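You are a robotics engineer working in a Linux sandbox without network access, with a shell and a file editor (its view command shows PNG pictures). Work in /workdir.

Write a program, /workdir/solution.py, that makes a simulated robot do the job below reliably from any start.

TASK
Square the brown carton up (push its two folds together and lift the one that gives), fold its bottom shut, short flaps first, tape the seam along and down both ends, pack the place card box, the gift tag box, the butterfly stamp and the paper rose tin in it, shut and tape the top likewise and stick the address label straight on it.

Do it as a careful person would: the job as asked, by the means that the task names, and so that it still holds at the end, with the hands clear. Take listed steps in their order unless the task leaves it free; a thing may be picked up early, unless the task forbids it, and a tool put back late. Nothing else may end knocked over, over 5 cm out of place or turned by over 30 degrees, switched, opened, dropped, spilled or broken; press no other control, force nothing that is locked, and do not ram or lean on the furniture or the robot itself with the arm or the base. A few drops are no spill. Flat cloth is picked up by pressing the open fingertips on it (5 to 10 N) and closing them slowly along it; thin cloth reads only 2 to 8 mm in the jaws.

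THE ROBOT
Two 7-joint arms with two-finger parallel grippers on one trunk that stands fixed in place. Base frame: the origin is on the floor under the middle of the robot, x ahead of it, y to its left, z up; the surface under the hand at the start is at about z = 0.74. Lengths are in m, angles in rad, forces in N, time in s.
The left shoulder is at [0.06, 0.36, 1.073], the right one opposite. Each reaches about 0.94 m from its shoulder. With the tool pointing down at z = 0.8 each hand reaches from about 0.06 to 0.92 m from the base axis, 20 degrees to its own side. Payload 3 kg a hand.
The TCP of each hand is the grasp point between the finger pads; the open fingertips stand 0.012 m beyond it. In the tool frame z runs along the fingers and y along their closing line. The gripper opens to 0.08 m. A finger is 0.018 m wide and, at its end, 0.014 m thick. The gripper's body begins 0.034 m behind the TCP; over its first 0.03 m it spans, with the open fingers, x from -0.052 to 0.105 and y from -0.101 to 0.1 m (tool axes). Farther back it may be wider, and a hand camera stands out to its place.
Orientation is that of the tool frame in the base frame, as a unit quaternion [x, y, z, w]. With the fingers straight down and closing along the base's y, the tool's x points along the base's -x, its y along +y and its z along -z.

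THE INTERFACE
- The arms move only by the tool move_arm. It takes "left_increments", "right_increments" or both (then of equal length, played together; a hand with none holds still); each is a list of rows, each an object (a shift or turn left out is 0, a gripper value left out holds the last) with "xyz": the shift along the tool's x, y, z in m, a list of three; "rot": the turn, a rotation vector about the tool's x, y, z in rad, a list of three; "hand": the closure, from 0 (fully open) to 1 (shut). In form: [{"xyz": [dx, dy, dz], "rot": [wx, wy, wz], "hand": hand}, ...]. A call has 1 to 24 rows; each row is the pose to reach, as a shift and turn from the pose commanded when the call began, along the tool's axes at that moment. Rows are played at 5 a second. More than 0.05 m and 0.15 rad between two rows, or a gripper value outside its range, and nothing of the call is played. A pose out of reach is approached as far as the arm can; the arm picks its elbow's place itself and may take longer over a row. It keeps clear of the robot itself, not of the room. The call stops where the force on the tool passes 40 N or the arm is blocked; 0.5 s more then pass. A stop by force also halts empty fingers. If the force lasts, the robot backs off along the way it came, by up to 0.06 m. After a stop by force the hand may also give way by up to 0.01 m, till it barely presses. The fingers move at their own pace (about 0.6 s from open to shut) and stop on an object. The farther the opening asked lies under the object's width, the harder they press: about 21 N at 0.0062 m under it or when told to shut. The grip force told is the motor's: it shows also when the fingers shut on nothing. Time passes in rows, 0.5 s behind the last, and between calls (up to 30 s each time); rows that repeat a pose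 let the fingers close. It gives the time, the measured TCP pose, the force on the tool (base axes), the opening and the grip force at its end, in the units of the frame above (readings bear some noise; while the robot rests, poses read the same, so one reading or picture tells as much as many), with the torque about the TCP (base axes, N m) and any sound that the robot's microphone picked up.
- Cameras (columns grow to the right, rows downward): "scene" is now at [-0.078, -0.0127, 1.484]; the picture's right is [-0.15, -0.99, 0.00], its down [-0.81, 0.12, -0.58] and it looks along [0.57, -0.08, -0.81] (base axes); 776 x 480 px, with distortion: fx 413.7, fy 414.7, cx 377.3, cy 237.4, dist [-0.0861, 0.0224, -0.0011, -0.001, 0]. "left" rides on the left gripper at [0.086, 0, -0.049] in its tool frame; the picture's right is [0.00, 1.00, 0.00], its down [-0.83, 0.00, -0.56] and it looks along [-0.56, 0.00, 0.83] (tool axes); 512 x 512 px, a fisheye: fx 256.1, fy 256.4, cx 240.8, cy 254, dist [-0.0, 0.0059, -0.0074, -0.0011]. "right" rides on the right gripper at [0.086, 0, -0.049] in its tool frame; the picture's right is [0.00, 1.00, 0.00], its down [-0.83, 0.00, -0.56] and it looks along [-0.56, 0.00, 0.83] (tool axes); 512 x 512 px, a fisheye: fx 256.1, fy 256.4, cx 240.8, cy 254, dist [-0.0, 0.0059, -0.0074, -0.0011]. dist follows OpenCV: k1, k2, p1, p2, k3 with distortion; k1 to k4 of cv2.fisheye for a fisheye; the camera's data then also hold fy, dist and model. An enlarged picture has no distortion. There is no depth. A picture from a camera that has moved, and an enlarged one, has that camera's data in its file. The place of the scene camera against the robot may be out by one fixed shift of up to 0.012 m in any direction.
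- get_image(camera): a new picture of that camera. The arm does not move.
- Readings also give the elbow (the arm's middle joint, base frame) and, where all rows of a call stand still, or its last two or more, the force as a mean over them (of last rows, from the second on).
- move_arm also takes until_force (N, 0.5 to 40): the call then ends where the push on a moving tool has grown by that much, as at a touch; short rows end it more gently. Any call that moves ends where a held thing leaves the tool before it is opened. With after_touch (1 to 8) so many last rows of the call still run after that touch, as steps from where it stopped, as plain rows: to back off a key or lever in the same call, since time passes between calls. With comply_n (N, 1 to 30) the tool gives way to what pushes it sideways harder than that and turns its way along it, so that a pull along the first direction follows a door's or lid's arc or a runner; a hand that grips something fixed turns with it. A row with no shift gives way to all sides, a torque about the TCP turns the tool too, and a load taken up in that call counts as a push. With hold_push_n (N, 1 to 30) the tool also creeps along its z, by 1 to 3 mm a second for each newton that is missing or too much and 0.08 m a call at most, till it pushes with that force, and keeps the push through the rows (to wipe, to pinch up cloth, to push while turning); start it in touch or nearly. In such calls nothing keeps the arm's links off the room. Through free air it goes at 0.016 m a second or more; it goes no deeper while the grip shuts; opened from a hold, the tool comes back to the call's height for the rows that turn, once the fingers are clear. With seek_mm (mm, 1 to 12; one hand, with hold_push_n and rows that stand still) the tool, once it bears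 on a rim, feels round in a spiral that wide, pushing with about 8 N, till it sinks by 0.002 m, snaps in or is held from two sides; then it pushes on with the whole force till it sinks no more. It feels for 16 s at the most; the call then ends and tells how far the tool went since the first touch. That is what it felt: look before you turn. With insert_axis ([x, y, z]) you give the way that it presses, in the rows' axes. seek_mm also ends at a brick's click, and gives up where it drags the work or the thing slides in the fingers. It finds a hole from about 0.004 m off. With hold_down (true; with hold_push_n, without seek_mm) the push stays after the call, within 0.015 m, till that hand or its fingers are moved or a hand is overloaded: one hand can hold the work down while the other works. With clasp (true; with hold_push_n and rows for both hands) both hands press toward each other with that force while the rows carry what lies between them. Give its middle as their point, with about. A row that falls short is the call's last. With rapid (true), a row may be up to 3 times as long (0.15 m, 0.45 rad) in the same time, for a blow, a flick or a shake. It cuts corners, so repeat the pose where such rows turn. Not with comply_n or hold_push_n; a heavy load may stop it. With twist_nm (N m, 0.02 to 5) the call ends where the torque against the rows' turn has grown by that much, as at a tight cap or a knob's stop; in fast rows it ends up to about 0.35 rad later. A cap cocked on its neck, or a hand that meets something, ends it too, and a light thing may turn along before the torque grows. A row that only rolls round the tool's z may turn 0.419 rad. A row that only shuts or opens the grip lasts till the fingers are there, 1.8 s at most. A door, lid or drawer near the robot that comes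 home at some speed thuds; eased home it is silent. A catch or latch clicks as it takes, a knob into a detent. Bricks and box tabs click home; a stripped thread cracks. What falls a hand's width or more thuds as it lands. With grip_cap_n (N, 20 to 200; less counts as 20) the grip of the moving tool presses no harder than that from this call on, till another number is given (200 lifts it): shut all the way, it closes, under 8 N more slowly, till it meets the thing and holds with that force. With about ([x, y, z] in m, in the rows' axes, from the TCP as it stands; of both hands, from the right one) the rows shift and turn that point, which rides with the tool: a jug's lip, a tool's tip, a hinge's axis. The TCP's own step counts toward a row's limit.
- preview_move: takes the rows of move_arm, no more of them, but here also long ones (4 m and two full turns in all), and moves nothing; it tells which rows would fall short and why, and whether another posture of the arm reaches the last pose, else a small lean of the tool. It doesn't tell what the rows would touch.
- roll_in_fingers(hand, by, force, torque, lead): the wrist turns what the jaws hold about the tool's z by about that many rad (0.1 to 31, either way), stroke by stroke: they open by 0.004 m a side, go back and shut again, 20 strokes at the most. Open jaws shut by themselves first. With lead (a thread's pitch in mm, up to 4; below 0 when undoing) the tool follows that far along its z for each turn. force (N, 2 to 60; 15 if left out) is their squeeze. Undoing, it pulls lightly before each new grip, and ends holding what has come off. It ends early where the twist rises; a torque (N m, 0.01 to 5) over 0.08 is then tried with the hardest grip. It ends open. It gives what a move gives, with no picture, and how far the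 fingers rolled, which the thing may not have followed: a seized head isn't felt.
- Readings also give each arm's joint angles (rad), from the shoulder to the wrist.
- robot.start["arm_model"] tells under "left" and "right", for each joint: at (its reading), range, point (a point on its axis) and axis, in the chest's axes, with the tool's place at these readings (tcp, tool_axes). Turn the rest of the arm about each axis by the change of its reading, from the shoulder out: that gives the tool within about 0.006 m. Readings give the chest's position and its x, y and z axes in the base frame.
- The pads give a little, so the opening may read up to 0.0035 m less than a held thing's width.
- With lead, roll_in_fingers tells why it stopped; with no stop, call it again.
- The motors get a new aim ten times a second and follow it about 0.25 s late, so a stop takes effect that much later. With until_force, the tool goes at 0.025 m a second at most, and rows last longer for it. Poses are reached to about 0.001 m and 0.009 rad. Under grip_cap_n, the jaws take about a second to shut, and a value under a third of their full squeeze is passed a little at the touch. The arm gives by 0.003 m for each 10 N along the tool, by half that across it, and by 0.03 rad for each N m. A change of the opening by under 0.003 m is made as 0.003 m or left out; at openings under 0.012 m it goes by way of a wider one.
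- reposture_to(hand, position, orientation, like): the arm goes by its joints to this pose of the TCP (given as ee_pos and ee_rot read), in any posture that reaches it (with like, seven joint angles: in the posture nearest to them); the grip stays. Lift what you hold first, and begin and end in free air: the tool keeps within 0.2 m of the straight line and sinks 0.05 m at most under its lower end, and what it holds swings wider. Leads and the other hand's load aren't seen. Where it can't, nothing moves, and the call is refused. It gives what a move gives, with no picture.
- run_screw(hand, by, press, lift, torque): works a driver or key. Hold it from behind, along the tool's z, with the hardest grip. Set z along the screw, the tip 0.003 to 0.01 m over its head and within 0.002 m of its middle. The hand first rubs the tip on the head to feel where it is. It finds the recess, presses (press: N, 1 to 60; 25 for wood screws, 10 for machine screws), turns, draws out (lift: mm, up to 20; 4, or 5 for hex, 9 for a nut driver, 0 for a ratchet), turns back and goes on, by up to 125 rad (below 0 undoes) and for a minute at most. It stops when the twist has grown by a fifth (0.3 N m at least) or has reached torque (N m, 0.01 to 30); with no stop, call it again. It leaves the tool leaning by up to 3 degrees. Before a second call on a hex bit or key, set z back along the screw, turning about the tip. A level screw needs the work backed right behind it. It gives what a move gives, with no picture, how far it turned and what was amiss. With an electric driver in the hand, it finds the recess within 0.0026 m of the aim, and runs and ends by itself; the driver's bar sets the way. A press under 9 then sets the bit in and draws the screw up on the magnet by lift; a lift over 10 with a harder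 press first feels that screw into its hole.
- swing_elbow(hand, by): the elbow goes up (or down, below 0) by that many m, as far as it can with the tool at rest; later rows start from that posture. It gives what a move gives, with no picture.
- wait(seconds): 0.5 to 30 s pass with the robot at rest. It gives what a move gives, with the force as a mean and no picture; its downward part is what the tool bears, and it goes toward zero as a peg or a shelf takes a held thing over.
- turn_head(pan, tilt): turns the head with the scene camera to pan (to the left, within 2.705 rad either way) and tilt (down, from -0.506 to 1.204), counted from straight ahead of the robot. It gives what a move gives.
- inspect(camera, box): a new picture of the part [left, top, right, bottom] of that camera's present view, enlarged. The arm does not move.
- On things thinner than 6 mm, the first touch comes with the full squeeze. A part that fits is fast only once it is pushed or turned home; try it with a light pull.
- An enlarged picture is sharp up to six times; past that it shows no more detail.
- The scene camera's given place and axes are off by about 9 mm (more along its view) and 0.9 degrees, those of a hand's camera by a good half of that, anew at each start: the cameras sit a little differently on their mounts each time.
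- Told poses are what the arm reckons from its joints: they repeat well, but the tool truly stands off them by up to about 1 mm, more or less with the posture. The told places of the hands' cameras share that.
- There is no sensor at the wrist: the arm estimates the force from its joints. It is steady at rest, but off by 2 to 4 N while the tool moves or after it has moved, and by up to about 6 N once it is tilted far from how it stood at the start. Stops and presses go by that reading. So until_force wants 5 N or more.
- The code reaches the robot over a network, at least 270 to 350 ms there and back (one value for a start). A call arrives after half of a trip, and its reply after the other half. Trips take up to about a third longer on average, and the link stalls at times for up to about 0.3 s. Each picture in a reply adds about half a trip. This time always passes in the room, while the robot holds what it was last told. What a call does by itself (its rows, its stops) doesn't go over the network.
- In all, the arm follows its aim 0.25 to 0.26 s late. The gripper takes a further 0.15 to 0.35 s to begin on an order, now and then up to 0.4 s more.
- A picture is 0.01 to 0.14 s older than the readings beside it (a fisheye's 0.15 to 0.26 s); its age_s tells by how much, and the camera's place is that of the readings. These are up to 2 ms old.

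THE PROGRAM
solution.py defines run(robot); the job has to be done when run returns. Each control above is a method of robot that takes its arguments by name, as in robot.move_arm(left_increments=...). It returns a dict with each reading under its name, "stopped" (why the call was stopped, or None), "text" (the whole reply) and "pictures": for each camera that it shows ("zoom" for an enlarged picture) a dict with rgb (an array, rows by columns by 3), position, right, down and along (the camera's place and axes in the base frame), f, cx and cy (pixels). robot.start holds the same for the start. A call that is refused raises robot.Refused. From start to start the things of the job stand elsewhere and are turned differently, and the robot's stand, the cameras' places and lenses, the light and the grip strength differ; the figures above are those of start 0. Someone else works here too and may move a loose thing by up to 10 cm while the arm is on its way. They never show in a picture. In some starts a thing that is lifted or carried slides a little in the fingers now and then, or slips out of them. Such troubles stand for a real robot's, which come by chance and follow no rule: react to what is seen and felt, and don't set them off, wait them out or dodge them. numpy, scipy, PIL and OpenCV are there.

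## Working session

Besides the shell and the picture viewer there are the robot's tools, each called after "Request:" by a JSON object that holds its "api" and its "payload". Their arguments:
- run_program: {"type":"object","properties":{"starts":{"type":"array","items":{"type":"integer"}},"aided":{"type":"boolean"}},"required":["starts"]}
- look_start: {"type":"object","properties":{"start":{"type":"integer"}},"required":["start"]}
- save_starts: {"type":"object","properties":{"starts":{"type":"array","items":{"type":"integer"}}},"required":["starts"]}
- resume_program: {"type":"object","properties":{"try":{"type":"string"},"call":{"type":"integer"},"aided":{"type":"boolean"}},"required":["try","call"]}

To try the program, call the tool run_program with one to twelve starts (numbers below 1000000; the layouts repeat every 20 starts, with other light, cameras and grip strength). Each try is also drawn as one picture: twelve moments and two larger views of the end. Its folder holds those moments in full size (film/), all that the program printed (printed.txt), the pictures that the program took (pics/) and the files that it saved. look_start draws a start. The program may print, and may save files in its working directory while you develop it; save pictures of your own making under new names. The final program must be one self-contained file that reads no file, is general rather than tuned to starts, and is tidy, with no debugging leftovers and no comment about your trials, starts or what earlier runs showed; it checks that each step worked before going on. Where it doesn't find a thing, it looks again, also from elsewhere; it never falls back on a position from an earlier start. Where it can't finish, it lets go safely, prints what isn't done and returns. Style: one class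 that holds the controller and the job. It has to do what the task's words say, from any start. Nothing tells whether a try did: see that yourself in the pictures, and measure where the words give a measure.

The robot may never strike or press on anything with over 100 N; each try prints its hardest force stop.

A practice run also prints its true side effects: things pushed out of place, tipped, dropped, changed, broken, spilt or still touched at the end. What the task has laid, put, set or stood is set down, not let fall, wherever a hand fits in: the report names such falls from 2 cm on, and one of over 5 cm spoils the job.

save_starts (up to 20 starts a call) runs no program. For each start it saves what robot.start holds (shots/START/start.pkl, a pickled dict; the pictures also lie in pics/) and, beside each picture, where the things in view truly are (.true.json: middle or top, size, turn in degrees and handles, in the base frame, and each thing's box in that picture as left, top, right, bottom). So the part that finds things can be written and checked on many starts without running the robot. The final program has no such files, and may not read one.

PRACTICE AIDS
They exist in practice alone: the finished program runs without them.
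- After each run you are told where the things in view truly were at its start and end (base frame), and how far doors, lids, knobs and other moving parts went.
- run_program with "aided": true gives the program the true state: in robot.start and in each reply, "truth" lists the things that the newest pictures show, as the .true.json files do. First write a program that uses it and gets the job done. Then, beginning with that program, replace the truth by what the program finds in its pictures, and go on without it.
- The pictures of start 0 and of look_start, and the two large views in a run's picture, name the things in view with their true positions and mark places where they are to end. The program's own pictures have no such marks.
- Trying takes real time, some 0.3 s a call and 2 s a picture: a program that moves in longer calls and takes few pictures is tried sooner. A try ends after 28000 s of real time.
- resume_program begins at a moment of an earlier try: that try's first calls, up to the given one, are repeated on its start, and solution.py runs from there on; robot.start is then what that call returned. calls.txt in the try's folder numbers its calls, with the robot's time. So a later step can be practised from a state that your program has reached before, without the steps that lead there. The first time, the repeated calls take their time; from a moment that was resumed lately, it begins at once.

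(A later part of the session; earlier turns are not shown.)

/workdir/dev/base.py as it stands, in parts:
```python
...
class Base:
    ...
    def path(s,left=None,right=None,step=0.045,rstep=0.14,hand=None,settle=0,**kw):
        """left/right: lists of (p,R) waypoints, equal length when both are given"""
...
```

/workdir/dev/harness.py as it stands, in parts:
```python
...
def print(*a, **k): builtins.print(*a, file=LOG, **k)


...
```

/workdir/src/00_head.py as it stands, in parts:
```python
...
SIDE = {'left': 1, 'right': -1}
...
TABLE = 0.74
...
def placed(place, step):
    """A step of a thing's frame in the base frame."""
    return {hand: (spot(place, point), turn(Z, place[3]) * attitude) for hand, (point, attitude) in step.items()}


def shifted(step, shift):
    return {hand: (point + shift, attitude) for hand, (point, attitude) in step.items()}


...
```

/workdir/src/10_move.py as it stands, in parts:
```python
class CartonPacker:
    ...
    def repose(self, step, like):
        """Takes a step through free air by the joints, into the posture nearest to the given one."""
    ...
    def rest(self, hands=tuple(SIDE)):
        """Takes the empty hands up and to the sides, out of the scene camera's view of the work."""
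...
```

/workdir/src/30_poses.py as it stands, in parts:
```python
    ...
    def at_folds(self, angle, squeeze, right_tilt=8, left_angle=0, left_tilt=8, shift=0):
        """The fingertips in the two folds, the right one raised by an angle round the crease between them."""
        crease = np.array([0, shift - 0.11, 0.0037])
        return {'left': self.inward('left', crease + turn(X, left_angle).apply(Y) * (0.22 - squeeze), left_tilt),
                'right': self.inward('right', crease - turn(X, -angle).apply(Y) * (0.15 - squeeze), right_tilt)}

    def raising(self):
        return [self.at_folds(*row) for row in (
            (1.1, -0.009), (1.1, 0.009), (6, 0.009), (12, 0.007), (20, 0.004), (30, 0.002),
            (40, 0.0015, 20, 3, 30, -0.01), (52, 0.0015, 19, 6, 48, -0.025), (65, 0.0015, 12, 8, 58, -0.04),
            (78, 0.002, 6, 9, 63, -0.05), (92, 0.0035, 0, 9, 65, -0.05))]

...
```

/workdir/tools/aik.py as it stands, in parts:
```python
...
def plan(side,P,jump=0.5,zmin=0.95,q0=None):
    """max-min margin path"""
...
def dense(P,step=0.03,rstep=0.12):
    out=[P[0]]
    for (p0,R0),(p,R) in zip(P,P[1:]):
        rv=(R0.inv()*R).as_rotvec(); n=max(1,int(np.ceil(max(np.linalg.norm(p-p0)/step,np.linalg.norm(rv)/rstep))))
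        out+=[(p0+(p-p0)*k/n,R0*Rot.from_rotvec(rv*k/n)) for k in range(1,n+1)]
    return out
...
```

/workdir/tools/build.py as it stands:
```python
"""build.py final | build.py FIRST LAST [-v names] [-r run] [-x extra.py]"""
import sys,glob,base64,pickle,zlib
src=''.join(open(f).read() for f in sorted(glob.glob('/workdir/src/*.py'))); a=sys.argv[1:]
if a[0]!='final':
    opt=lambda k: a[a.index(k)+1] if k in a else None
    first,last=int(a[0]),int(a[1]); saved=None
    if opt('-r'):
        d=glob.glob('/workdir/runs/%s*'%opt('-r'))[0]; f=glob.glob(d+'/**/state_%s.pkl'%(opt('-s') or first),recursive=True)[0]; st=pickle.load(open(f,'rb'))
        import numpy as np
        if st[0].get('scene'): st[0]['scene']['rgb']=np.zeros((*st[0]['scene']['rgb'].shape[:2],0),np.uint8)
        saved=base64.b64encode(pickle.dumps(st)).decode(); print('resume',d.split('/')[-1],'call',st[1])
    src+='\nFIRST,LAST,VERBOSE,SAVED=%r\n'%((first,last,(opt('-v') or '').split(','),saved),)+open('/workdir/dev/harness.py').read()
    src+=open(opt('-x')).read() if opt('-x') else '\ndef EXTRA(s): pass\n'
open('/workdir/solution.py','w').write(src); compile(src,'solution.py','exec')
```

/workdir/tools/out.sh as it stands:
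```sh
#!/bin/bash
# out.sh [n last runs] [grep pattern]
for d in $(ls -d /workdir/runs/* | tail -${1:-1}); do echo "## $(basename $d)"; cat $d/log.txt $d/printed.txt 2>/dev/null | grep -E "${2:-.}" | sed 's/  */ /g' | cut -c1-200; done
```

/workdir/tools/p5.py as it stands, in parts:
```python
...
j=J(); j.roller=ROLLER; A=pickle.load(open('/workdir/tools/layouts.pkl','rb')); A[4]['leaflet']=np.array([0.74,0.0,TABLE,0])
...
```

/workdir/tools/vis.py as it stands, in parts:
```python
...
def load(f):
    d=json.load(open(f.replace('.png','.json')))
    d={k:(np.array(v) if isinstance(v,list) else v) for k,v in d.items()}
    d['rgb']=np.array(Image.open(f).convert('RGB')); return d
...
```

Request:
{"api": "run_program", "payload": {"starts": [0,13,9,5], "aided": true}}

```text
start 0: the program ran to its end; ended at 42 s after 22 calls; force stops 0; side effects: none; picture: runs/068_start0/film.png
truly, at the start (base frame, m): brown carton middle [0.365, 0.015, 0.742], turned -88.0 degrees; place card box middle [0.489, 0.374, 0.762], turned -8.0 degrees; brown carton inside top [0.32, 0.013, 0.818], turned -88.0 degrees; gift tag box middle [0.582, 0.364, 0.76], turned -8.0 degrees; butterfly stamp middle [0.471, 0.243, 0.759], turned -3.0 degrees; paper rose tin middle [0.564, 0.23, 0.762], turned -8.0 degrees; address label middle [0.439, -0.511, 0.815], turned -108.0 degrees; carton leaflet middle [0.714, -0.14, 0.873], turned -89.0 degrees; brown carton back top flap middle [0.458, -0.133, 0.751], turned to 0.0 degrees (shut 90.0, open 0.0); order board middle [0.527, 0.306, 0.743], turned -8.0 degrees; brown carton front top flap middle [0.453, 0.017, 0.742], turned to 0.0 degrees (shut 90.0, open 0.0); red parcel tape gun middle [0.403, -0.317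, 0.769], turned 3.0 degrees; brown carton left top flap middle [0.448, 0.052, 0.748], turned to 0.0 degrees (shut 90.0, open 0.0); brown carton back wall middle [0.369, -0.135, 0.751], turned to 178.0 degrees (shut 90.0, open 0.0); brown carton left wall middle [0.363, 0.05, 0.748], turned to 2.0 degrees (shut 90.0, open 0.0); brown carton back bottom flap middle [0.28, -0.138, 0.751], turned to 0.0 degrees (shut 90.0, open 0.0)
truly, at the end (base frame, m): brown carton middle [0.365, 0.015, 0.742], turned -88.0 degrees; place card box middle [0.489, 0.374, 0.762], turned -8.0 degrees; brown carton inside top [0.32, 0.013, 0.818], turned -88.0 degrees; gift tag box middle [0.582, 0.364, 0.76], turned -8.0 degrees; butterfly stamp middle [0.471, 0.243, 0.759], turned -3.0 degrees; paper rose tin middle [0.564, 0.23, 0.762], turned -8.0 degrees; address label middle [0.439, -0.511, 0.815], turned -108.0 degrees; red parcel tape gun middle [0.403, -0.317, 0.769], turned 3.0 degrees; brown carton back wall middle [0.369, -0.135, 0.751], turned to 178.0 degrees (shut 90.0, open 0.0); brown carton left wall middle [0.363, 0.05, 0.748], turned to 2.0 degrees (shut 90.0, open 0.0); brown carton left top flap middle [0.448, 0.052, 0.748], turned to 0.0 degrees (shut 90.0, open 0.0); brown carton back top flap middle [0.458, -0.133, 0.751], turned to 0.0 degrees (shut 90.0, open 0.0); brown carton back bottom flap middle [0.28, -0.138, 0.751], turned to 0.0 degrees (shut 90.0, open 0.0); brown carton left bottom flap middle [0.279, 0.047, 0.748], turned to 0.0 degrees (shut 90.0, open 0.0); brown carton front top flap middle [0.453, 0.017, 0.742], turned to 0.0 degrees (shut 90.0, open 0.0); brown carton front bottom flap middle [0.276, 0.012, 0.742], turned to 0.0 degrees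 (shut 90.0, open 0.0)
truly, parts that move: brown carton back top flap turns from 90 (shut) to 0 (open) degrees: 0 at the start, 0 to 0 on the way, 0 at the end; brown carton front top flap turns from 90 (shut) to 0 (open) degrees: 0 at the start, 0 to 0 on the way, 0 at the end; brown carton left top flap turns from 90 (shut) to 0 (open) degrees: 0 at the start, 0 to 0 on the way, 0 at the end; brown carton back wall turns from 90 (shut) to 0 (open) degrees: 178 at the start, 178 to 178 on the way, 178 at the end; brown carton left wall turns from 90 (shut) to 0 (open) degrees: 2 at the start, 2 to 2 on the way, 2 at the end; brown carton back bottom flap turns from 90 (shut) to 0 (open) degrees: 0 at the start, 0 to 0 on the way, 0 at the end; brown carton right wall turns from 90 (shut) to 0 (open) degrees: 2 at the start, 2 to 2 on the way, 2 at the end; brown carton right bottom flap turns from 90 (shut) to 0 (open) degrees: -0 at the start, -0 to -0 on the way, -0 at the end

start 13: the program ran to its end; ended at 41 s after 22 calls; force stops 0; side effects: none; picture: runs/068_start13/film.png
truly, at the start (base frame, m): brown carton middle [0.416, 0.106, 0.742], turned -80.0 degrees; place card box middle [0.405, 0.375, 0.762], turned 122.0 degrees; brown carton inside top [0.372, 0.098, 0.818], turned -80.0 degrees; gift tag box middle [0.353, 0.454, 0.76], turned 122.0 degrees; butterfly stamp middle [0.518, 0.445, 0.759], turned 127.0 degrees; paper rose tin middle [0.468, 0.525, 0.762], turned 122.0 degrees; address label middle [0.459, -0.399, 0.815], turned -115.0 degrees; carton leaflet middle [0.748, 0.004, 0.873], turned -98.0 degrees; order board middle [0.433, 0.448, 0.743], turned 122.0 degrees; brown carton back top flap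 middle [0.531, -0.026, 0.751], turned to 0.0 degrees (shut 90.0, open 0.0); brown carton back wall middle [0.443, -0.042, 0.751], turned to 178.0 degrees (shut 90.0, open 0.0); brown carton front top flap middle [0.504, 0.122, 0.742], turned to 0.0 degrees (shut 90.0, open 0.0); brown carton left top flap middle [0.493, 0.156, 0.748], turned to 0.0 degrees (shut 90.0, open 0.0); red parcel tape gun middle [0.443, -0.21, 0.769], turned -6.0 degrees; brown carton left wall middle [0.41, 0.14, 0.748], turned to 2.0 degrees (shut 90.0, open 0.0); brown carton back bottom flap middle [0.356, -0.058, 0.751], turned to 0.0 degrees (shut 90.0, open 0.0)
truly, at the end (base frame, m): brown carton middle [0.416, 0.106, 0.742], turned -80.0 degrees; place card box middle [0.405, 0.375, 0.762], turned 122.0 degrees; brown carton inside top [0.372, 0.098, 0.818], turned -80.0 degrees; gift tag box middle [0.353, 0.454, 0.76], turned 122.0 degrees; butterfly stamp middle [0.518, 0.445, 0.759], turned 127.0 degrees; paper rose tin middle [0.468, 0.525, 0.762], turned 122.0 degrees; address label middle [0.459, -0.399, 0.815], turned -115.0 degrees; red parcel tape gun middle [0.443, -0.21, 0.769], turned -6.0 degrees; brown carton left wall middle [0.41, 0.14, 0.748], turned to 2.0 degrees (shut 90.0, open 0.0); brown carton left top flap middle [0.493, 0.156, 0.748], turned to 0.0 degrees (shut 90.0, open 0.0); brown carton back wall middle [0.443, -0.042, 0.751], turned to 178.0 degrees (shut 90.0, open 0.0); brown carton back top flap middle [0.531, -0.026, 0.751], turned to 0.0 degrees (shut 90.0, open 0.0); brown carton left bottom flap middle [0.326, 0.125, 0.748], turned to 0.0 degrees (shut 90.0, open 0.0); brown carton back bottom flap middle [0.356, -0.058, 0.751], turned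 to 0.0 degrees (shut 90.0, open 0.0); brown carton front top flap middle [0.504, 0.122, 0.742], turned to 0.0 degrees (shut 90.0, open 0.0); brown carton front bottom flap middle [0.329, 0.09, 0.742], turned to 0.0 degrees (shut 90.0, open 0.0)
truly, parts that move: brown carton back top flap turns from 90 (shut) to 0 (open) degrees: 0 at the start, 0 to 0 on the way, 0 at the end; brown carton back wall turns from 90 (shut) to 0 (open) degrees: 178 at the start, 178 to 178 on the way, 178 at the end; brown carton front top flap turns from 90 (shut) to 0 (open) degrees: 0 at the start, 0 to 0 on the way, 0 at the end; brown carton left top flap turns from 90 (shut) to 0 (open) degrees: 0 at the start, 0 to 0 on the way, 0 at the end; brown carton left wall turns from 90 (shut) to 0 (open) degrees: 2 at the start, 2 to 2 on the way, 2 at the end; brown carton back bottom flap turns from 90 (shut) to 0 (open) degrees: 0 at the start, 0 to 0 on the way, 0 at the end; brown carton front bottom flap turns from 90 (shut) to 0 (open) degrees: 0 at the start, 0 to 0 on the way, 0 at the end; brown carton right bottom flap turns from 90 (shut) to 0 (open) degrees: -0 at the start, -0 to -0 on the way, -0 at the end

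start 9: the program ran to its end; ended at 41 s after 22 calls; force stops 0; side effects: none; picture: runs/068_start9/film.png
truly, at the start (base frame, m): brown carton middle [0.539, 0.087, 0.742], turned -99.0 degrees; place card box middle [0.575, 0.316, 0.762], turned 173.0 degrees; brown carton inside top [0.495, 0.094, 0.818], turned -99.0 degrees; gift tag box middle [0.482, 0.324, 0.76], turned 173.0 degrees; butterfly stamp middle [0.591, 0.447, 0.759], turned 178.0 degrees; paper rose tin middle [0.498, 0.458, 0.762], turned 173.0 degrees; address label middle [0.521, -0.459, 0.815], turned -68.0 degrees; carton leaflet middle [0.795, 0.106, 0.873], turned -99.0 degrees; brown carton back top flap middle [0.603, -0.076, 0.751], turned to 0.0 degrees (shut 90.0, open 0.0); brown carton front top flap middle [0.627, 0.072, 0.742], turned to 0.0 degrees (shut 90.0, open 0.0); brown carton left top flap middle [0.629, 0.108, 0.748], turned to 0.0 degrees (shut 90.0, open 0.0); brown carton back wall middle [0.515, -0.061, 0.751], turned to 178.0 degrees (shut 90.0, open 0.0); order board middle [0.536, 0.383, 0.743], turned 173.0 degrees; brown carton left wall middle [0.545, 0.121, 0.748], turned to 2.0 degrees (shut 90.0, open 0.0); brown carton back bottom flap middle [0.427, -0.047, 0.751], turned to 0.0 degrees (shut 90.0, open 0.0); brown carton front bottom flap middle [0.451, 0.101, 0.742], turned to 0.0 degrees (shut 90.0, open 0.0)
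truly, at the end (base frame, m): brown carton middle [0.539, 0.087, 0.742], turned -99.0 degrees; place card box middle [0.575, 0.316, 0.762], turned 173.0 degrees; brown carton inside top [0.495, 0.094, 0.818], turned -99.0 degrees; gift tag box middle [0.482, 0.324, 0.76], turned 173.0 degrees; butterfly stamp middle [0.591, 0.447, 0.759], turned 178.0 degrees; paper rose tin middle [0.498, 0.458, 0.762], turned 173.0 degrees; address label middle [0.521, -0.459, 0.815], turned -68.0 degrees; brown carton left wall middle [0.545, 0.121, 0.748], turned to 2.0 degrees (shut 90.0, open 0.0); red parcel tape gun middle [0.536, -0.279, 0.769], turned 3.0 degrees; brown carton back wall middle [0.515, -0.061, 0.751], turned to 178.0 degrees (shut 90.0, open 0.0); brown carton left top flap middle [0.629, 0.108, 0.748], turned to 0.0 degrees (shut 90.0, open 0.0); brown carton left bottom flap middle [0.461, 0.135, 0.748], turned to 0.0 degrees (shut 90.0, open 0.0); brown carton back top flap middle [0.603, -0.076, 0.751], turned to 0.0 degrees (shut 90.0, open 0.0); brown carton back bottom flap middle [0.427, -0.047, 0.751], turned to 0.0 degrees (shut 90.0, open 0.0); carton leaflet middle [0.795, 0.106, 0.873], turned -99.0 degrees; brown carton front top flap middle [0.627, 0.072, 0.742], turned to 0.0 degrees (shut 90.0, open 0.0)
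truly, parts that move: brown carton back top flap turns from 90 (shut) to 0 (open) degrees: 0 at the start, 0 to 0 on the way, 0 at the end; brown carton front top flap turns from 90 (shut) to 0 (open) degrees: 0 at the start, 0 to 0 on the way, 0 at the end; brown carton left top flap turns from 90 (shut) to 0 (open) degrees: 0 at the start, 0 to 0 on the way, 0 at the end; brown carton back wall turns from 90 (shut) to 0 (open) degrees: 178 at the start, 178 to 178 on the way, 178 at the end; brown carton left wall turns from 90 (shut) to 0 (open) degrees: 2 at the start, 2 to 2 on the way, 2 at the end; brown carton back bottom flap turns from 90 (shut) to 0 (open) degrees: 0 at the start, 0 to 0 on the way, 0 at the end; brown carton front bottom flap turns from 90 (shut) to 0 (open) degrees: 0 at the start, 0 to 0 on the way, 0 at the end; brown carton left bottom flap turns from 90 (shut) to 0 (open) degrees: 0 at the start, 0 to 0 on the way, 0 at the end

start 5: the program ran to its end; ended at 46 s after 23 calls; force stops 0; side effects: none; picture: runs/068_start5/film.png
truly, at the start (base frame, m): brown carton middle [0.494, 0.221, 0.742], turned -97.0 degrees; place card box middle [0.544, 0.445, 0.762], turned -170.0 degrees; brown carton inside top [0.449, 0.227, 0.818], turned -97.0 degrees; gift tag box middle [0.452, 0.427, 0.76], turned -170.0 degrees; butterfly stamp middle [0.522, 0.576, 0.759], turned -165.0 degrees; paper rose tin middle [0.429, 0.56, 0.762], turned -170.0 degrees; address label middle [0.433, -0.347, 0.815], turned -128.0 degrees; brown carton back wall middle [0.476, 0.073, 0.751], turned to 178.0 degrees (shut 90.0, open 0.0); brown carton back top flap middle [0.564, 0.062, 0.751], turned to 0.0 degrees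 (shut 90.0, open 0.0); brown carton back bottom flap middle [0.387, 0.083, 0.751], turned to 0.0 degrees (shut 90.0, open 0.0); order board middle [0.488, 0.499, 0.743], turned -170.0 degrees; red parcel tape gun middle [0.504, -0.174, 0.769], turned 10.0 degrees; brown carton front top flap middle [0.582, 0.211, 0.742], turned to 0.0 degrees (shut 90.0, open 0.0); brown carton front bottom flap middle [0.405, 0.232, 0.742], turned to 0.0 degrees (shut 90.0, open 0.0); brown carton left wall middle [0.498, 0.256, 0.748], turned to 2.0 degrees (shut 90.0, open 0.0); brown carton left top flap middle [0.582, 0.246, 0.748], turned to 0.0 degrees (shut 90.0, open 0.0)
truly, at the end (base frame, m): brown carton middle [0.494, 0.221, 0.742], turned -97.0 degrees; place card box middle [0.544, 0.445, 0.762], turned -170.0 degrees; brown carton inside top [0.449, 0.227, 0.818], turned -97.0 degrees; gift tag box middle [0.452, 0.427, 0.76], turned -170.0 degrees; butterfly stamp middle [0.522, 0.576, 0.759], turned -165.0 degrees; paper rose tin middle [0.429, 0.56, 0.762], turned -170.0 degrees; address label middle [0.433, -0.347, 0.815], turned -128.0 degrees; red parcel tape gun middle [0.504, -0.174, 0.769], turned 10.0 degrees; brown carton left wall middle [0.498, 0.256, 0.748], turned to 2.0 degrees (shut 90.0, open 0.0); brown carton left top flap middle [0.582, 0.246, 0.748], turned to 0.0 degrees (shut 90.0, open 0.0); brown carton left bottom flap middle [0.413, 0.266, 0.748], turned to 0.0 degrees (shut 90.0, open 0.0); brown carton back wall middle [0.476, 0.073, 0.751], turned to 178.0 degrees (shut 90.0, open 0.0); brown carton front top flap middle [0.582, 0.211, 0.742], turned to 0.0 degrees (shut 90.0, open 0.0); brown carton back top flap middle [0.564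, 0.062, 0.751], turned to 0.0 degrees (shut 90.0, open 0.0); brown carton front bottom flap middle [0.405, 0.232, 0.742], turned to 0.0 degrees (shut 90.0, open 0.0); brown carton back bottom flap middle [0.387, 0.083, 0.751], turned to 0.0 degrees (shut 90.0, open 0.0)
truly, parts that move: brown carton back wall turns from 90 (shut) to 0 (open) degrees: 178 at the start, 178 to 178 on the way, 178 at the end; brown carton back top flap turns from 90 (shut) to 0 (open) degrees: 0 at the start, 0 to 0 on the way, 0 at the end; brown carton back bottom flap turns from 90 (shut) to 0 (open) degrees: 0 at the start, 0 to 0 on the way, 0 at the end; brown carton front top flap turns from 90 (shut) to 0 (open) degrees: 0 at the start, 0 to 0 on the way, 0 at the end; brown carton front bottom flap turns from 90 (shut) to 0 (open) degrees: 0 at the start, 0 to 0 on the way, 0 at the end; brown carton left wall turns from 90 (shut) to 0 (open) degrees: 2 at the start, 2 to 2 on the way, 2 at the end; brown carton left top flap turns from 90 (shut) to 0 (open) degrees: 0 at the start, 0 to 0 on the way, 0 at the end; brown carton left bottom flap turns from 90 (shut) to 0 (open) degrees: 0 at the start, 0 to 0 on the way, 0 at the end
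```

```bash
cd /workdir; tools/out.sh 4 '==|FAIL|Error|False'
```

```text
## 068_start0
== 1 find the things: call 19 t 34 flat c 2.6 -0.8 -0.9 | gun 2.0 -1.6 0.5 | feeder 3.3 0.1 0.2 | board 2.0 0.2 -0.2 | leafle 5.6 -2.1 -0.5 | | place 1.4 -1.1 0.1 | gift t 2.2 -1.3 -0.5 | butter 1.4 0
FAILED at call 21
 raise RuntimeError(stopped or f'the {short[0]} hand fell short of its pose')
RuntimeError: the left hand fell short of its pose
## 068_start13
== 1 find the things: call 19 t 33 flat c 3.0 -2.7 -0.4 | gun 1.0 -1.1 0.8 | feeder -11.2 5.0 0.6 | board 3.8 0.4 -0.1 | leafle 4.4 -4.0 -0.1 | | place 2.0 0.8 -0.5 | gift t 2.9 -1.1 -0.7 | butter 1.3
FAILED at call 21
 raise RuntimeError(stopped or f'the {short[0]} hand fell short of its pose')
RuntimeError: the left hand fell short of its pose
## 068_start5
== 1 find the things: call 20 t 38 flat c 0.2 -0.1 -0.9 | gun -0.0 0.6 0.3 | feeder -0.3 1.1 0.7 | board -0.2 -1.7 0.4 | leafle 2.8 -2.1 0.7 | | place 0.6 0.8 0.6 | gift t 0.7 -0.5 -0.7 | butter -0.8 
FAILED at call 22
 raise RuntimeError(stopped or f'the {short[0]} hand fell short of its pose')
RuntimeError: the left hand fell short of its pose
## 068_start9
== 1 find the things: call 19 t 33 flat c 1.0 3.8 -0.6 | gun 1.0 1.8 0.3 | feeder -0.7 4.6 0.6 | board -9.9 -9.2 -1.2 | leafle 0.4 -2.6 1.4 | | place -5.6 -7.4 1.5 | gift t -11.8 -10.3 0.9 | butter -6
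FAILED at call 21
 raise RuntimeError(stopped or f'the {short[0]} hand fell short of its pose')
RuntimeError: the right hand fell short of its pose
```

```bash
cd /workdir && for d in runs/068_*; do echo "## $d"; cat $d/log.txt | cut -c1-420; done | head -120
```

```text
## runs/068_start0
  #7 see flat carton True score 0.64 moved [-140.8  -74.3    1.5] err flat c -5.8 10.7 -0.5
  #7 see gun True score 0.74 moved [-3.7 27.5  3.8] err gun -5.5 11.2 0.8
  #7 see feeder True score 0.75 moved [ 72.5  36.5 -18.3] err feeder -7.3 13.3 -0.3
  #7 see board True score 0.67 moved [ 89.4 -39.6  -8. ] err board -8.4 10.2 -0.0
  #7 see leaflet True score 0.39 moved [  14.6 -107.     1.1] err leafle -3.8 10.4 0.1
  #7 see table edge True score 0.76 moved [32.8 46.6 -0.1] err 
  #7 see place card box True score 0.86 moved [-37.   68.9 -96.6] err place  -7.4 11.0 1.4
  #7 see gift tag box True score 0.42 moved [ 58.4  58.4 -98.5] err gift t -5.0 10.5 -0.5
  #7 see butterfly stamp True score 0.74 moved [-57.2 -61.8  -3.3] err butter -9.6 11.3 -0.3
  #7 see paper rose tin True score 0.74 moved [ 38.6 -74.8   0. ] err paper  -6.8 11.3 0.0
  #10 see board True score 0.79 moved [ 10.3 -10.   -0.2] err board 2.0 0.2 -0.2
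  #10 see place card box True score 0.97 moved [  8.7 -12.2  -1.3] err place  1.4 -1.1 0.1
  #10 see gift tag box True score 0.40 moved [  7.2 -11.9   0. ] err gift t 2.2 -1.3 -0.5
  #10 see butterfly stamp True score 0.83 moved [ 10.9 -11.3   0.6] err butter 1.4 0.1 0.3
  #10 see paper rose tin True score 0.89 moved [  8.8 -12.5   0. ] err paper  2.0 -1.2 0.0
  #12 see gun True score 0.86 moved [  7.5 -12.8  -0.3] err gun 2.0 -1.6 0.5
  #12 see label True score 1.00 moved [ 10.3 -11.9  -0.3] err label 3.3 0.1 0.2
  #14 see flat carton True score 0.58 moved [  8.4 -11.6  -0.4] err flat c 2.6 -0.8 -0.9
  #19 see table edge True score 0.76 moved [ 8.4 -2.8 -0. ] err 
  #19 see feeder True score 0.75 moved [  8.1 -12.5   0. ] err feeder 0.8 0.8 -0.3
  #19 see leaflet True score 0.39 moved [  9.4 -12.5  -0.6] err leafle 5.6 -2.1 -0.5
== 1 find the things: call 19 t 34   flat c 2.6 -0.8 -0.9 | gun 2.0 -1.6 0.5 | feeder 3.3 0.1 0.2 | board 2.0 0.2 -0.2 | leafle 5.6 -2.1 -0.5 |  | place  1.4 -1.1 0.1 | gift t 2.2 -1.3 -0.5 | butter 1.4 0.1 0.3 | paper  2.0 -1.2 0.0 | label 3.3 0.1 0.2
FAILED at call 21
    ~~~~~~~~~~^^^^^^^^^^^^^^^^^^^^^^^^^^
  File "solution.py", line 661, in hover
    self.move({hand: (np.append(point[:2], max(point[2], 1.05)), attitude) for hand, (point, attitude) in goal.items()},
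    ~~~~~~~~~^^^^^^^^^^^^^^^^^^^^^^^^^^^^^^^^^^^^^^^^^^^^^^^^^^^^^^^^^^^^^^^^^^^^^^^^^^^^^^^^^^^^^^^^^^^^^^^^^^^^^^^^^^^
              gap=gap)
              ^^^^^^^^
  File "solution.py", line 255, in move
    raise RuntimeError(stopped or f'the {short[0]} hand fell short of its pose')
RuntimeError: the left hand fell short of its pose

left [0.394 0.148 1.053] [1.6 0.2 0. ] [-2.28  0.46  2.86  2.57 -0.14  1.02  2.08]
right [ 0.391 -0.236  1.052] [0.3 0.2 1.5] [-2.24  0.67  2.63  2.68 -0.35  1.1   2.07]
time_s: 41.8
left_ee_pos: [0.3939, 0.1483, 1.0534]
left_ee_rot: [-0.641, 0.767, 0.0, -0.001]
left_force: [1.6, 0.2, 0.0]
left_ft_torque: [0.04, 0.33, -0.22]
left_finger_gap: 0.0
left_gripper_force: 15.9
left_joint angles: [-2.278, 0.464, 2.857, 2.573, -0.145, 1.025, 2.075]
left_elbow: [0.032, 0.4288
## runs/068_start13
  #7 see flat carton True score 0.37 moved [-87.3   9.5   7.7] err flat c -3.3 3.5 -2.3
  #7 see gun True score 0.80 moved [-23.4  68.8  -5.4] err gun -8.7 16.4 0.6
  #7 see feeder True score 0.67 moved [ 35.4  79.6 -29.9] err feeder -10.9 28.1 -4.9
  #7 see board True score 0.83 moved [-55.3   7.  -58. ] err board -5.6 -1.5 -0.0
  #7 see leaflet True score 0.38 moved [-12.4 -35.5  -6. ] err leafle -12.1 6.6 2.0
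  #7 see table edge True score 0.97 moved [-15.9   7.5  -0.1] err 
  #7 see place card box True score 0.81 moved [-27.2 -70.7  31.9] err place  -4.8 0.8 -0.1
  #7 see gift tag box True score 0.33 moved [-75.9   8.3  29.8] err gift t -1.5 0.8 -2.2
  #7 see butterfly stamp True score 0.64 moved [80.3 -3.8 40. ] err butter -10.3 -2.3 3.0
  #7 see paper rose tin True score 0.71 moved [35.2 76.4  0. ] err paper  -5.4 -2.1 0.0
  #10 see board True score 0.83 moved [ 9.4  1.9 -0.1] err board 3.8 0.4 -0.1
  #10 see place card box True score 0.94 moved [ 6.9  0.  -0.3] err place  2.0 0.8 -0.5
  #10 see gift tag box True score 0.40 moved [ 4.4 -1.9  1.5] err gift t 2.9 -1.1 -0.7
  #10 see butterfly stamp True score 0.78 moved [11.6  2.2 -3.4] err butter 1.3 -0.1 -0.4
  #10 see paper rose tin True score 0.96 moved [8.1 2.5 0. ] err paper  2.7 0.4 0.0
  #12 see gun True score 0.83 moved [  9.7 -17.5   0.2] err gun 1.0 -1.1 0.8
  #12 see label True score 0.71 moved [  2.2 -19.1   0.3] err label -11.2 5.0 0.6
  #14 see flat carton True score 0.55 moved [ 6.2 -6.3  1.9] err flat c 3.0 -2.7 -0.4
  #19 see feeder True score 0.71 moved [  8.1 -23.7   5.3] err feeder -2.8 4.4 0.3
  #19 see leaflet True score 0.41 moved [ 16.6 -10.6  -2.1] err leafle 4.4 -4.0 -0.1
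  #19 see table edge True score 0.96 moved [ 2.8 -6.9  0. ] err 
== 1 find the things: call 19 t 33   flat c 3.0 -2.7 -0.4 | gun 1.0 -1.1 0.8 | feeder -11.2 5.0 0.6 | board 3.8 0.4 -0.1 | leafle 4.4 -4.0 -0.1 |  | place  2.0 0.8 -0.5 | gift t 2.9 -1.1 -0.7 | butter 1.3 -0.1 -0.4 | paper  2.7 0.4 0.0 | label -11.2 5.0 0.6
FAILED at call 21
    ~~~~~~~~~~^^^^^^^^^^^^^^^^^^^^^^^^^^
  File "solution.py", line 661, in hover
    self.move({hand: (np.append(point[:2], max(point[2], 1.05)), attitude) for hand, (point, attitude) in goal.items()},
    ~~~~~~~~~^^^^^^^^^^^^^^^^^^^^^^^^^^^^^^^^^^^^^^^^^^^^^^^^^^^^^^^^^^^^^^^^^^^^^^^^^^^^^^^^^^^^^^^^^^^^^^^^^^^^^^^^^^^
              gap=gap)
              ^^^^^^^^
  File "solution.py", line 255, in move
    raise RuntimeError(stopped or f'the {short[0]} hand fell short of its pose')
RuntimeError: the left hand fell short of its pose

left [0.42  0.221 1.051] [-0.4  0.1 -1.1] [-2.47  0.49  2.86  2.6  -0.16  1.02  2.08]
right [ 0.468 -0.149  1.051] [ 0.9  0.3 -0.3] [-1.81  0.35  2.33  2.38 -0.3   1.03  2.  ]
time_s: 40.8
left_ee_pos: [0.4203, 0.2207, 1.0512]
left_ee_rot: [0.709, -0.705, -0.001, -0.003]
left_force: [-0.4, 0.1, -1.1]
left_ft_torque: [0.12, -0.04, -0.03]
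left_finger_gap: 0.0
left_gripper_force: 33.7
left_joint angles: [-2.473, 0.494, 2.857, 2.602, -0.162, 1.023, 2.077]
left_elbow: [0.011, 
## runs/068_start5
  #7 see flat carton True score 0.51 moved [-11.4 121.5  -7.8] err flat c -5.4 0.5 -0.8
  #7 see gun True score 0.79 moved [-37.3 -41.6   9.3] err gun -13.8 6.9 -0.7
  #7 see feeder True score 0.72 moved [-72.7  -0.6 -36.7] err feeder -17.2 7.9 1.3
  #7 see board True score 0.76 moved [-74.8 -57.9   8.6] err board -4.2 -5.4 -1.4
  #7 see leaflet True score 0.42 moved [-34.7 -25.3   3.2] err leafle -6.8 -4.0 -0.8
  #7 see table edge True score 1.00 moved [ -46.  -101.3   -0.7] err 
  #7 see place card box True score 0.69 moved [ 54.9 -53.8 -79.4] err place  -5.3 -5.2 0.6
  #7 see gift tag box True score 0.56 moved [-34.2 -69.9 -79.2] err gift t -2.4 -3.3 0.8
  #7 see butterfly stamp True score 0.70 moved [33.3 75.3 12.4] err butter -4.9 -7.1 -2.6
  #7 see paper rose tin True score 0.75 moved [-55.9  62.9   0. ] err paper  -1.1 -3.6 0.0
  #10 see board True score 0.62 moved [4.1 3.8 1.8] err board -0.2 -1.7 0.4
  #10 see place card box True score 0.64 moved [5.9 5.9 0. ] err place  0.6 0.8 0.6
  #10 see gift tag box True score 0.60 moved [ 3.1  2.8 -1.5] err gift t 0.7 -0.5 -0.7
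  #10 see butterfly stamp True score 0.80 moved [4.1 5.6 1.7] err butter -0.8 -1.5 -1.0
  #10 see paper rose tin True score 0.94 moved [1.3 2.8 0. ] err paper  0.1 -0.7 0.0
  #12 see gun True score 0.88 moved [13.8 -6.3  1. ] err gun -0.0 0.6 0.3
  #12 see label True score 0.79 moved [15.9 -8.1  1.7] err label -0.3 1.1 0.7
  #14 see flat carton True score 0.58 moved [ 5.6 -0.6 -0.1] err flat c 0.2 -0.1 -0.9
  #20 see feeder True score 0.73 moved [15.6 -8.1  0.4] err feeder -1.6 -0.2 1.7
  #20 see leaflet True score 0.43 moved [9.7 1.9 1.6] err leafle 2.8 -2.1 0.7
  #20 see table edge True score 1.00 moved [ 5.9 12.8  0.8] err 
== 1 find the things: call 20 t 38   flat c 0.2 -0.1 -0.9 | gun -0.0 0.6 0.3 | feeder -0.3 1.1 0.7 | board -0.2 -1.7 0.4 | leafle 2.8 -2.1 0.7 |  | place  0.6 0.8 0.6 | gift t 0.7 -0.5 -0.7 | butter -0.8 -1.5 -1.0 | paper  0.1 -0.7 0.0 | label -0.3 1.1 0.7
FAILED at call 22
    ~~~~~~~~~~^^^^^^^^^^^^^^^^^^^^^^^^^^
  File "solution.py", line 661, in hover
    self.move({hand: (np.append(point[:2], max(point[2], 1.05)), attitude) for hand, (point, attitude) in goal.items()},
    ~~~~~~~~~^^^^^^^^^^^^^^^^^^^^^^^^^^^^^^^^^^^^^^^^^^^^^^^^^^^^^^^^^^^^^^^^^^^^^^^^^^^^^^^^^^^^^^^^^^^^^^^^^^^^^^^^^^^
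              gap=gap)
              ^^^^^^^^
```

```bash
cd /workdir && tail -32 runs/068_start9/log.txt | cut -c1-250; python3 - <<'E'
import pickle
s=pickle.load(open('/workdir/shots/0/start.pkl','rb'))
for h in ('left','right'):
    m=s['arm_model'][h]; print(h,[j['range'] for j in (m['joints'] if 'joints' in m else m)])
E
cat tools/aik.py tools/p5.py
```

```text
  #10 see gift tag box True score 0.43 moved [ 0.9 -1.9 -1.1] err gift t -11.8 -10.3 0.9
  #10 see butterfly stamp True score 0.82 moved [12.5  9.7  0.6] err butter -6.7 -4.1 -0.4
  #10 see paper rose tin True score 0.98 moved [3.8 9.4 0. ] err paper  -9.7 -2.5 0.0
  #12 see gun True score 0.86 moved [20.3 -5.6  0.1] err gun 1.0 1.8 0.3
  #12 see label True score 1.00 moved [22.2 -8.4  0.3] err label -0.7 4.6 0.6
  #14 see flat carton True score 0.57 moved [27.1 -1.1 -1.5] err flat c 1.0 3.8 -0.6
  #19 see table edge True score 1.00 moved [  9.4 -15.9   0.8] err 
  #19 see feeder True score 0.74 moved [ 28.4 -14.4   4.1] err feeder 4.6 5.6 0.2
  #19 see leaflet True score 0.40 moved [22.2  5.6 -1. ] err leafle 0.4 -2.6 1.4
== 1 find the things: call 19 t 33   flat c 1.0 3.8 -0.6 | gun 1.0 1.8 0.3 | feeder -0.7 4.6 0.6 | board -9.9 -9.2 -1.2 | leafle 0.4 -2.6 1.4 |  | place  -5.6 -7.4 1.5 | gift t -11.8 -10.3 0.9 | butter -6.7 -4.1 -0.4 | paper  -9.7 -2.5 0.0 | label -0
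FAILED at call 21
    ~~~~~~~~~~^^^^^^^^^^^^^^^^^^^^^^^^^^
  File "solution.py", line 661, in hover
    self.move({hand: (np.append(point[:2], max(point[2], 1.05)), attitude) for hand, (point, attitude) in goal.items()},
    ~~~~~~~~~^^^^^^^^^^^^^^^^^^^^^^^^^^^^^^^^^^^^^^^^^^^^^^^^^^^^^^^^^^^^^^^^^^^^^^^^^^^^^^^^^^^^^^^^^^^^^^^^^^^^^^^^^^^
              gap=gap)
              ^^^^^^^^
  File "solution.py", line 255, in move
    raise RuntimeError(stopped or f'the {short[0]} hand fell short of its pose')
RuntimeError: the right hand fell short of its pose

left [0.556 0.189 1.05 ] [-0.1  2.2 -0.8] [-1.57  0.13  1.93  2.18 -0.14  1.02  1.85]
right [ 0.508 -0.157  1.053] [-0.4  0.2  0.9] [-2.41  0.15  2.84  2.29 -0.04  1.    2.07]
time_s: 40.7
left_ee_pos: [0.5561, 0.189, 1.0498]
left_ee_rot: [-0.647, 0.762, 0.001, 0.001]
left_force: [-0.1, 2.2, -0.8]
left_ft_torque: [-0.29, 0.0, 0.05]
left_finger_gap: 0.0
left_gripper_force: 17.4
left_joint angles: [-1.574, 0.129, 1.934, 2.178, -0.145, 1.016, 1.847]
left_elbow: [0.137, 0.372
import numpy as np
from scipy.spatial.transform import Rotation as Rot
LIM=np.array([[-2.86,2.86],[-1.73,1.73],[-2.86,2.86],[0.10,3.04],[-2.86,2.86],[-0.58,3.12],[-3.65,2.08]])
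Q7=np.arange(-3.65,2.08,0.03)
def postures(side,p,R,q7=Q7):
    """side=+1 left, -1 right. returns q (n,7), elbow, wrist"""
    S=np.array([0.06,0.36*side,1.073]); Rm=R.as_matrix(); sg=-side
    c,s=np.cos(sg*q7)[:,None],np.sin(sg*q7)[:,None]
    x6=Rm[:,0]*c-Rm[:,1]*s; y6=Rm[:,0]*s+Rm[:,1]*c; z6=Rm[:,2]
    D=p-0.207*z6+0.088*x6-S; d2=(D*D).sum(1)
    a,b=np.hypot(0.0825,0.316),np.hypot(0.0825,0.384); off=np.arctan2(0.0825,0.316)+np.arctan2(0.0825,0.384)
    with np.errstate(invalid='ignore'):
        q4=off+np.arccos((d2-a*a-b*b)/(2*a*b))
        fx=0.0825*np.cos(q4)-0.316*np.sin(q4)-0.0825; fz=0.0825*np.sin(q4)+0.316*np.cos(q4)+0.384
        A,B=-(D*x6).sum(1),D@z6; mid=np.arctan2(A,B); dl=np.arccos(fz/np.hypot(A,B))
    out=[]
    for q6 in (mid+dl,mid-dl):
        q6=(q6+1.87)%(2*np.pi)-1.87
        z5=z6*np.cos(q6)[:,None]-x6*np.sin(q6)[:,None]; x4=(D-fz[:,None]*z5)/fx[:,None]; y4=np.cross(z5,x4)
        q5=np.arctan2(-(y6*x4).sum(1),(y6*y4).sum(1))
        z3=z5*np.cos(q4)[:,None]-x4*np.sin(q4)[:,None]; x3=np.cross(y4,z3)
        for f in (1,-1):
            q2=f*np.arccos(np.clip(z3[:,2],-1,1)); q1=np.arctan2(f*z3[:,1],f*z3[:,0]); q3=np.arctan2(f*y4[:,2],-f*x3[:,2])
            out.append(np.c_[sg*q1,q2,sg*q3,q4,sg*q5,q6,q7,S+0.316*z3+0.0825*x3,S+D])
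    o=np.vstack(out); o=o[np.isfinite(o).all(1)]
    m=margin(o[:,:7]); o=o[m>0]
    return o[:,:7],o[:,7:10],o[:,10:]
def margin(q): return np.minimum(q-LIM[:,0],LIM[:,1]-q).min(-1)
def plan(side,P,jump=0.5,zmin=0.95,q0=None):
    """max-min margin path"""
    prev=None; hist=[]
    for p,R in P:
        q,e,w=postures(side,p,R); k=(e[:,2]>zmin)&(side*e[:,1]>0.12); q=q[k]; e=e[k]
        if len(q)==0: return -1,None
        m=margin(q)
        if prev is None:
            val=m if q0 is None else np.where(np.abs(q-q0).max(1)<jump,m,-0.5); arg=None
        else:
            D=np.abs(q[:,None]-prev[0][None]); V=np.where(D.max(2)<jump,np.minimum(prev[1][None],m[:,None])-1e-3*(D**2).sum(2),-0.5); arg=V.argmax(1); val=V.max(1)
        prev=(q,val); hist.append((q,arg,e))
    i=prev[1].argmax(); best=prev[1][i]; Q=[]
    for q,arg,e in hist[::-1]:
        Q.append(np.r_[q[i],e[i]]); i=arg[i] if arg is not None else None
    return best,np.array(Q[::-1])
def dense(P,step=0.03,rstep=0.12):
    out=[P[0]]
    for (p0,R0),(p,R) in zip(P,P[1:]):
        rv=(R0.inv()*R).as_rotvec(); n=max(1,int(np.ceil(max(np.linalg.norm(p-p0)/step,np.linalg.norm(rv)/rstep))))
        out+=[(p0+(p-p0)*k/n,R0*Rot.from_rotvec(rv*k/n)) for k in range(1,n+1)]
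    return out
if __name__=='__main__':
    from kin import ARM
    np.set_printoptions(precision=3,suppress=True)
    for h,sd in (('left',1),('right',-1)):
        q=np.array([-0.33,0.84,1.04,1.64,-0.37,1.48,0.82]); p,R,P,A=ARM[h].fk(q); print(postures(sd,p,Rot.from_matrix(R),q[6:]),P[3])
    print(ARM['left'].lim,ARM['right'].lim)
import sys,pickle,time; sys.path.insert(0,'/workdir/tools')
import aik
exec(open('/workdir/src/00_head.py').read()+'class J:\n'+''.join(open('/workdir/src/'+f).read() for f in('20_see.py','25_room.py','30_poses.py')))
np.set_printoptions(precision=3,suppress=True,linewidth=200)
j=J(); j.roller=ROLLER; A=pickle.load(open('/workdir/tools/layouts.pkl','rb')); A[4]['leaflet']=np.array([0.74,0.0,TABLE,0])
def ik(steps,place,hands=('left','right')):
    out=[]
    for h in hands:
        P=[placed(np.array(place),s)[h] for s in steps if h in s]
        if P: out.append(aik.plan(SIDE[h],aik.dense(P,0.05,0.2),zmin=0.9)[0])
    return out
def rollsteps(hold): return [j.clasp(hold,a,0,0.012 if 0<a<90 else 0) for a in range(0,91,15)]
def stroke(top): return [j.with_roller(*r) for r in((-0.01,top+0.005,30),(0.113,top+0.005,50),(0.125,top,80),(0.12,top-0.055,80))]
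def cage(dg,a0,a1,top): return [placed(np.array([0,0,0,a]),j.at_corners(dg,top-0.025,0)) for a in np.linspace(a0,a1,6)]
if __name__=='__main__':
  for name,steps,yaws in (('square',j.raising(),(-30,-15,0,15,30)),('standup',rollsteps(STAND_UP),(-25,-15,0,15,30)),('upright',rollsteps(SET_UPRIGHT),(-25,-15,0,15,30)),('stroke .18',stroke(0.18),(-35,-25,-15,-5,5)),('stroke .105',stroke(0.105),(-35,-25,-15,-5,5)),('cage',cage(1,0,100,0.105),(-25,-15,0)),('cage2',cage(-1,-80,0,0.105),(-25,-15,0))):
    print(name,yaws)
    for x in (0.42,0.47,0.53,0.62):
        print('  x',x,' | '.join('y%.2f '%y+' '.join('%5.2f'%min(ik(steps,[x,y,TABLE,w])) for w in yaws) for y in(-0.03,0.08,0.2)))Traceback (most recent call last):
  File "<stdin>", line 4, in <module>
TypeError: string indices must be integers, not 'str'
```

```bash
cd /workdir && cat > tools/p9.py <<'E'
import sys; sys.path.insert(0,'/workdir/tools')
from p5 import *
old=aik.postures
def fam(s7,s2):
    def f(side,p,R):
        q,e,w=old(side,p,R); k=(np.sign(q[:,1])==s2)&((q[:,6]>-0.8)==(s7>0)) if f.first else np.ones(len(q),bool); f.first=False
        return q[k],e[k],w[k]
    f.first=True; return f
steps=j.raising(); steps=[shifted(steps[0],0.07*Z)]+steps
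rs=steps+[{'right':j.at_folds(a,0.003,-3,shift=-0.05)['right']} for a in (106,120,133)]
for place in [(0.42,0.07,0),(0.42,0.07,15),(0.42,0.07,-12),(0.5,0.07,0),(0.5,0.2,-8),(0.5,0.0,15),(0.6,0.07,0),(0.6,0.07,15),(0.6,0.07,-12)]:
  print(place)
  for h in SIDE:
    for s7 in (1,-1):
      for s2 in (-1,):
        aik.postures=fam(s7,s2)
        P=[placed(np.array([place[0],place[1],TABLE,place[2]]),s)[h] for s in rs if h in s]
        m,Q=aik.plan(SIDE[h],aik.dense(P,0.03,0.1),zmin=0.9)
        if Q is not None and m>0: print('   ',h,s7,s2,'%.2f'%m,np.round(Q[0],2),np.round(Q[-1,:7],2))
E
python3 tools/p9.py
```

```text
(0.42, 0.07, 0)
    left 1 -1 0.38 [-1.25 -0.65  1.82  2.64  1.36  0.76  1.    0.07  0.14  1.31] [-1.95 -0.81  2.24  2.55  2.    1.67  0.28]
    right 1 -1 0.30 [-1.23 -0.71  1.78  2.65  1.38  0.82  0.97  0.06 -0.13  1.3 ] [-1.13 -0.7   1.95  2.27  0.88  0.84  1.78]
    right -1 -1 0.15 [ 1.82 -1.14 -1.76  2.65 -1.47  0.97 -3.47  0.21 -0.62  1.19] [ 2.61 -1.04 -1.76  2.23 -1.23  1.17 -3.14]
(0.42, 0.07, 15)
    left 1 -1 0.02 [ 2.69 -0.55 -2.08  2.42  2.25 -0.49  0.01  0.27  0.38  1.32] [ 1.85 -1.6  -2.08  2.76  0.51 -0.34  0.64]
    left -1 -1 0.17 [ 1.89 -0.82 -1.8   2.74 -1.42  0.67 -3.11  0.21  0.57  1.27] [ 1.92 -1.56 -2.31  2.33 -2.69 -0.09 -2.6 ]
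    right 1 -1 0.54 [-1.55 -0.68  1.96  2.43  1.21  0.83  0.79  0.13 -0.13  1.3 ] [-1.22 -0.67  2.01  2.24  0.82  0.8   1.54]
(0.42, 0.07, -12)
    left 1 -1 0.07 [-1.37 -0.67  1.88  2.55  1.29  0.81  0.82  0.09  0.13  1.3 ] [-2.01 -0.87  2.23  2.4   1.81  1.74  0.25]
    right -1 -1 0.23 [ 1.71 -1.23 -1.74  2.81 -1.62  1.06 -3.14  0.18 -0.65  1.16] [ 2.62 -0.97 -1.78  2.26 -1.17  1.11 -2.93]
(0.5, 0.07, 0)
    left 1 -1 0.39 [-1.58 -0.67  1.99  2.42  1.23  0.78  1.03  0.14  0.14  1.3 ] [-2.13 -0.85  2.32  2.32  1.93  1.62  0.37]
    right 1 -1 0.27 [-1.56 -0.7   1.95  2.43  1.26  0.82  1.    0.13 -0.13  1.29] [-1.5  -0.66  2.17  2.08  0.7   0.82  1.81]
    right -1 -1 0.03 [ 1.97 -1.13 -1.81  2.42 -1.37  0.97 -3.59  0.25 -0.6   1.19] [ 2.69 -1.   -1.87  2.03 -1.15  1.14 -3.32]
(0.5, 0.2, -8)
    left 1 -1 0.24 [ 2.26 -0.39 -2.31  2.51 -0.37  0.42  1.69  0.22  0.45  1.34] [ 1.79 -1.31 -2.11  2.3  -0.17  0.7   1.18]
(0.5, 0.0, 15)
    left 1 -1 0.24 [-1.4  -0.64  2.02  2.44  1.26  0.68  1.45  0.1   0.13  1.31] [-2.12 -0.65  2.56  2.42  2.27  1.28  0.37]
    left -1 -1 0.12 [ 2.17 -1.12 -1.83  2.43 -1.45  0.93 -3.08  0.29  0.56  1.19] [ 2.23 -1.61 -2.17  2.05 -2.73 -0.1  -2.36]
    right 1 -1 0.63 [-1.91 -0.75  2.06  2.22  1.12  0.9   0.7   0.21 -0.15  1.28] [-1.47 -0.69  2.05  2.18  0.81  0.81  1.36]
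(0.6, 0.07, 0)
    right 1 -1 0.27 [-1.93 -0.75  2.16  2.12  1.1   0.85  1.09  0.21 -0.15  1.27] [-1.86 -0.77  2.36  1.76  0.61  0.91  1.81]
(0.6, 0.07, 15)
    left 1 -1 0.04 [-2.15 -0.48  2.5   2.27  0.83  0.54  1.51  0.21  0.22  1.32] [-2.39 -0.76  2.57  2.18  2.04  1.33  0.46]
    right 1 -1 0.50 [-2.03 -0.99  2.1   1.8   1.15  1.09  0.88  0.25 -0.13  1.21] [-1.89 -0.81  2.36  1.7   0.62  0.93  1.54]
(0.6, 0.07, -12)
    left 1 -1 0.33 [-2.   -0.81  2.2   1.99  1.06  0.91  0.94  0.23  0.15  1.26] [-2.17 -1.29  2.09  1.82  2.02  1.98  0.58]
    right 1 -1 0.06 [-1.7  -0.71  2.05  2.31  1.21  0.79  1.24  0.16 -0.14  1.29] [-1.82 -0.75  2.34  1.8   0.62  0.91  2.02]
    right -1 -1 0.13 [ 2.06 -1.15 -1.84  2.3  -1.36  0.97 -3.41  0.27 -0.59  1.18] [ 2.73 -1.29 -1.77  1.74 -1.32  1.38 -3.23]
```

```bash
cd /workdir && cat > dev/x3.py <<'E'
def EXTRA(s):
    def preview(steps, hand):
        o, back = s.aim[hand][0], s.aim[hand][1].inv()
        rows = [{'xyz': back.apply(st[hand][0] - o).tolist(), 'rot': (back * st[hand][1]).as_rotvec().tolist()} for st in steps if hand in st]
        return s.robot.preview_move(**{hand + '_increments': rows})
    steps = s.raising(); steps = [shifted(steps[0], 0.07 * Z)] + steps
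    rs = steps + [{'right': s.at_folds(a, 0.003, -3, shift=-0.05)['right']} for a in (106, 120, 133)]
    s.rest(); first = True
    for pl in [(0.40, 0.07, 0), (0.42, 0.07, 15), (0.42, 0.07, -10), (0.5, 0.07, 0), (0.5, 0.2, -8), (0.5, 0.0, 15), (0.6, 0.07, 0), (0.6, 0.07, 15), (0.6, 0.07, -10)]:
        place = np.array([pl[0], pl[1], TABLE, pl[2]]); P = [placed(place, st) for st in rs]
        for like in ((0, -0.4, 0, 2.4, 0, 1.0, 2.0), (-0.7, -0.5, 1.1, 2.5, 0.6, 0.9, 1.5)):
            for hand in SIDE:
                p, R = P[0][hand]
                try:
                    s.repose({hand: (np.append(p[:2], 1.05), R)}, like)
                except RuntimeError as e:
                    print(pl, hand, 'refused', str(e)[:100]); continue
                r = preview(P, hand)
                if first: print({k: v for k, v in r.items() if k != 'pictures'}); first = False
                print(pl, like[0], hand, np.round(s.state[hand + '_joint angles'], 2), r['text'][:150].replace('\n', ' '))
    print(s.state['time_s'])
E
python3 tools/build.py 0 0 -x dev/x3.py
```

```text
(no output)
```

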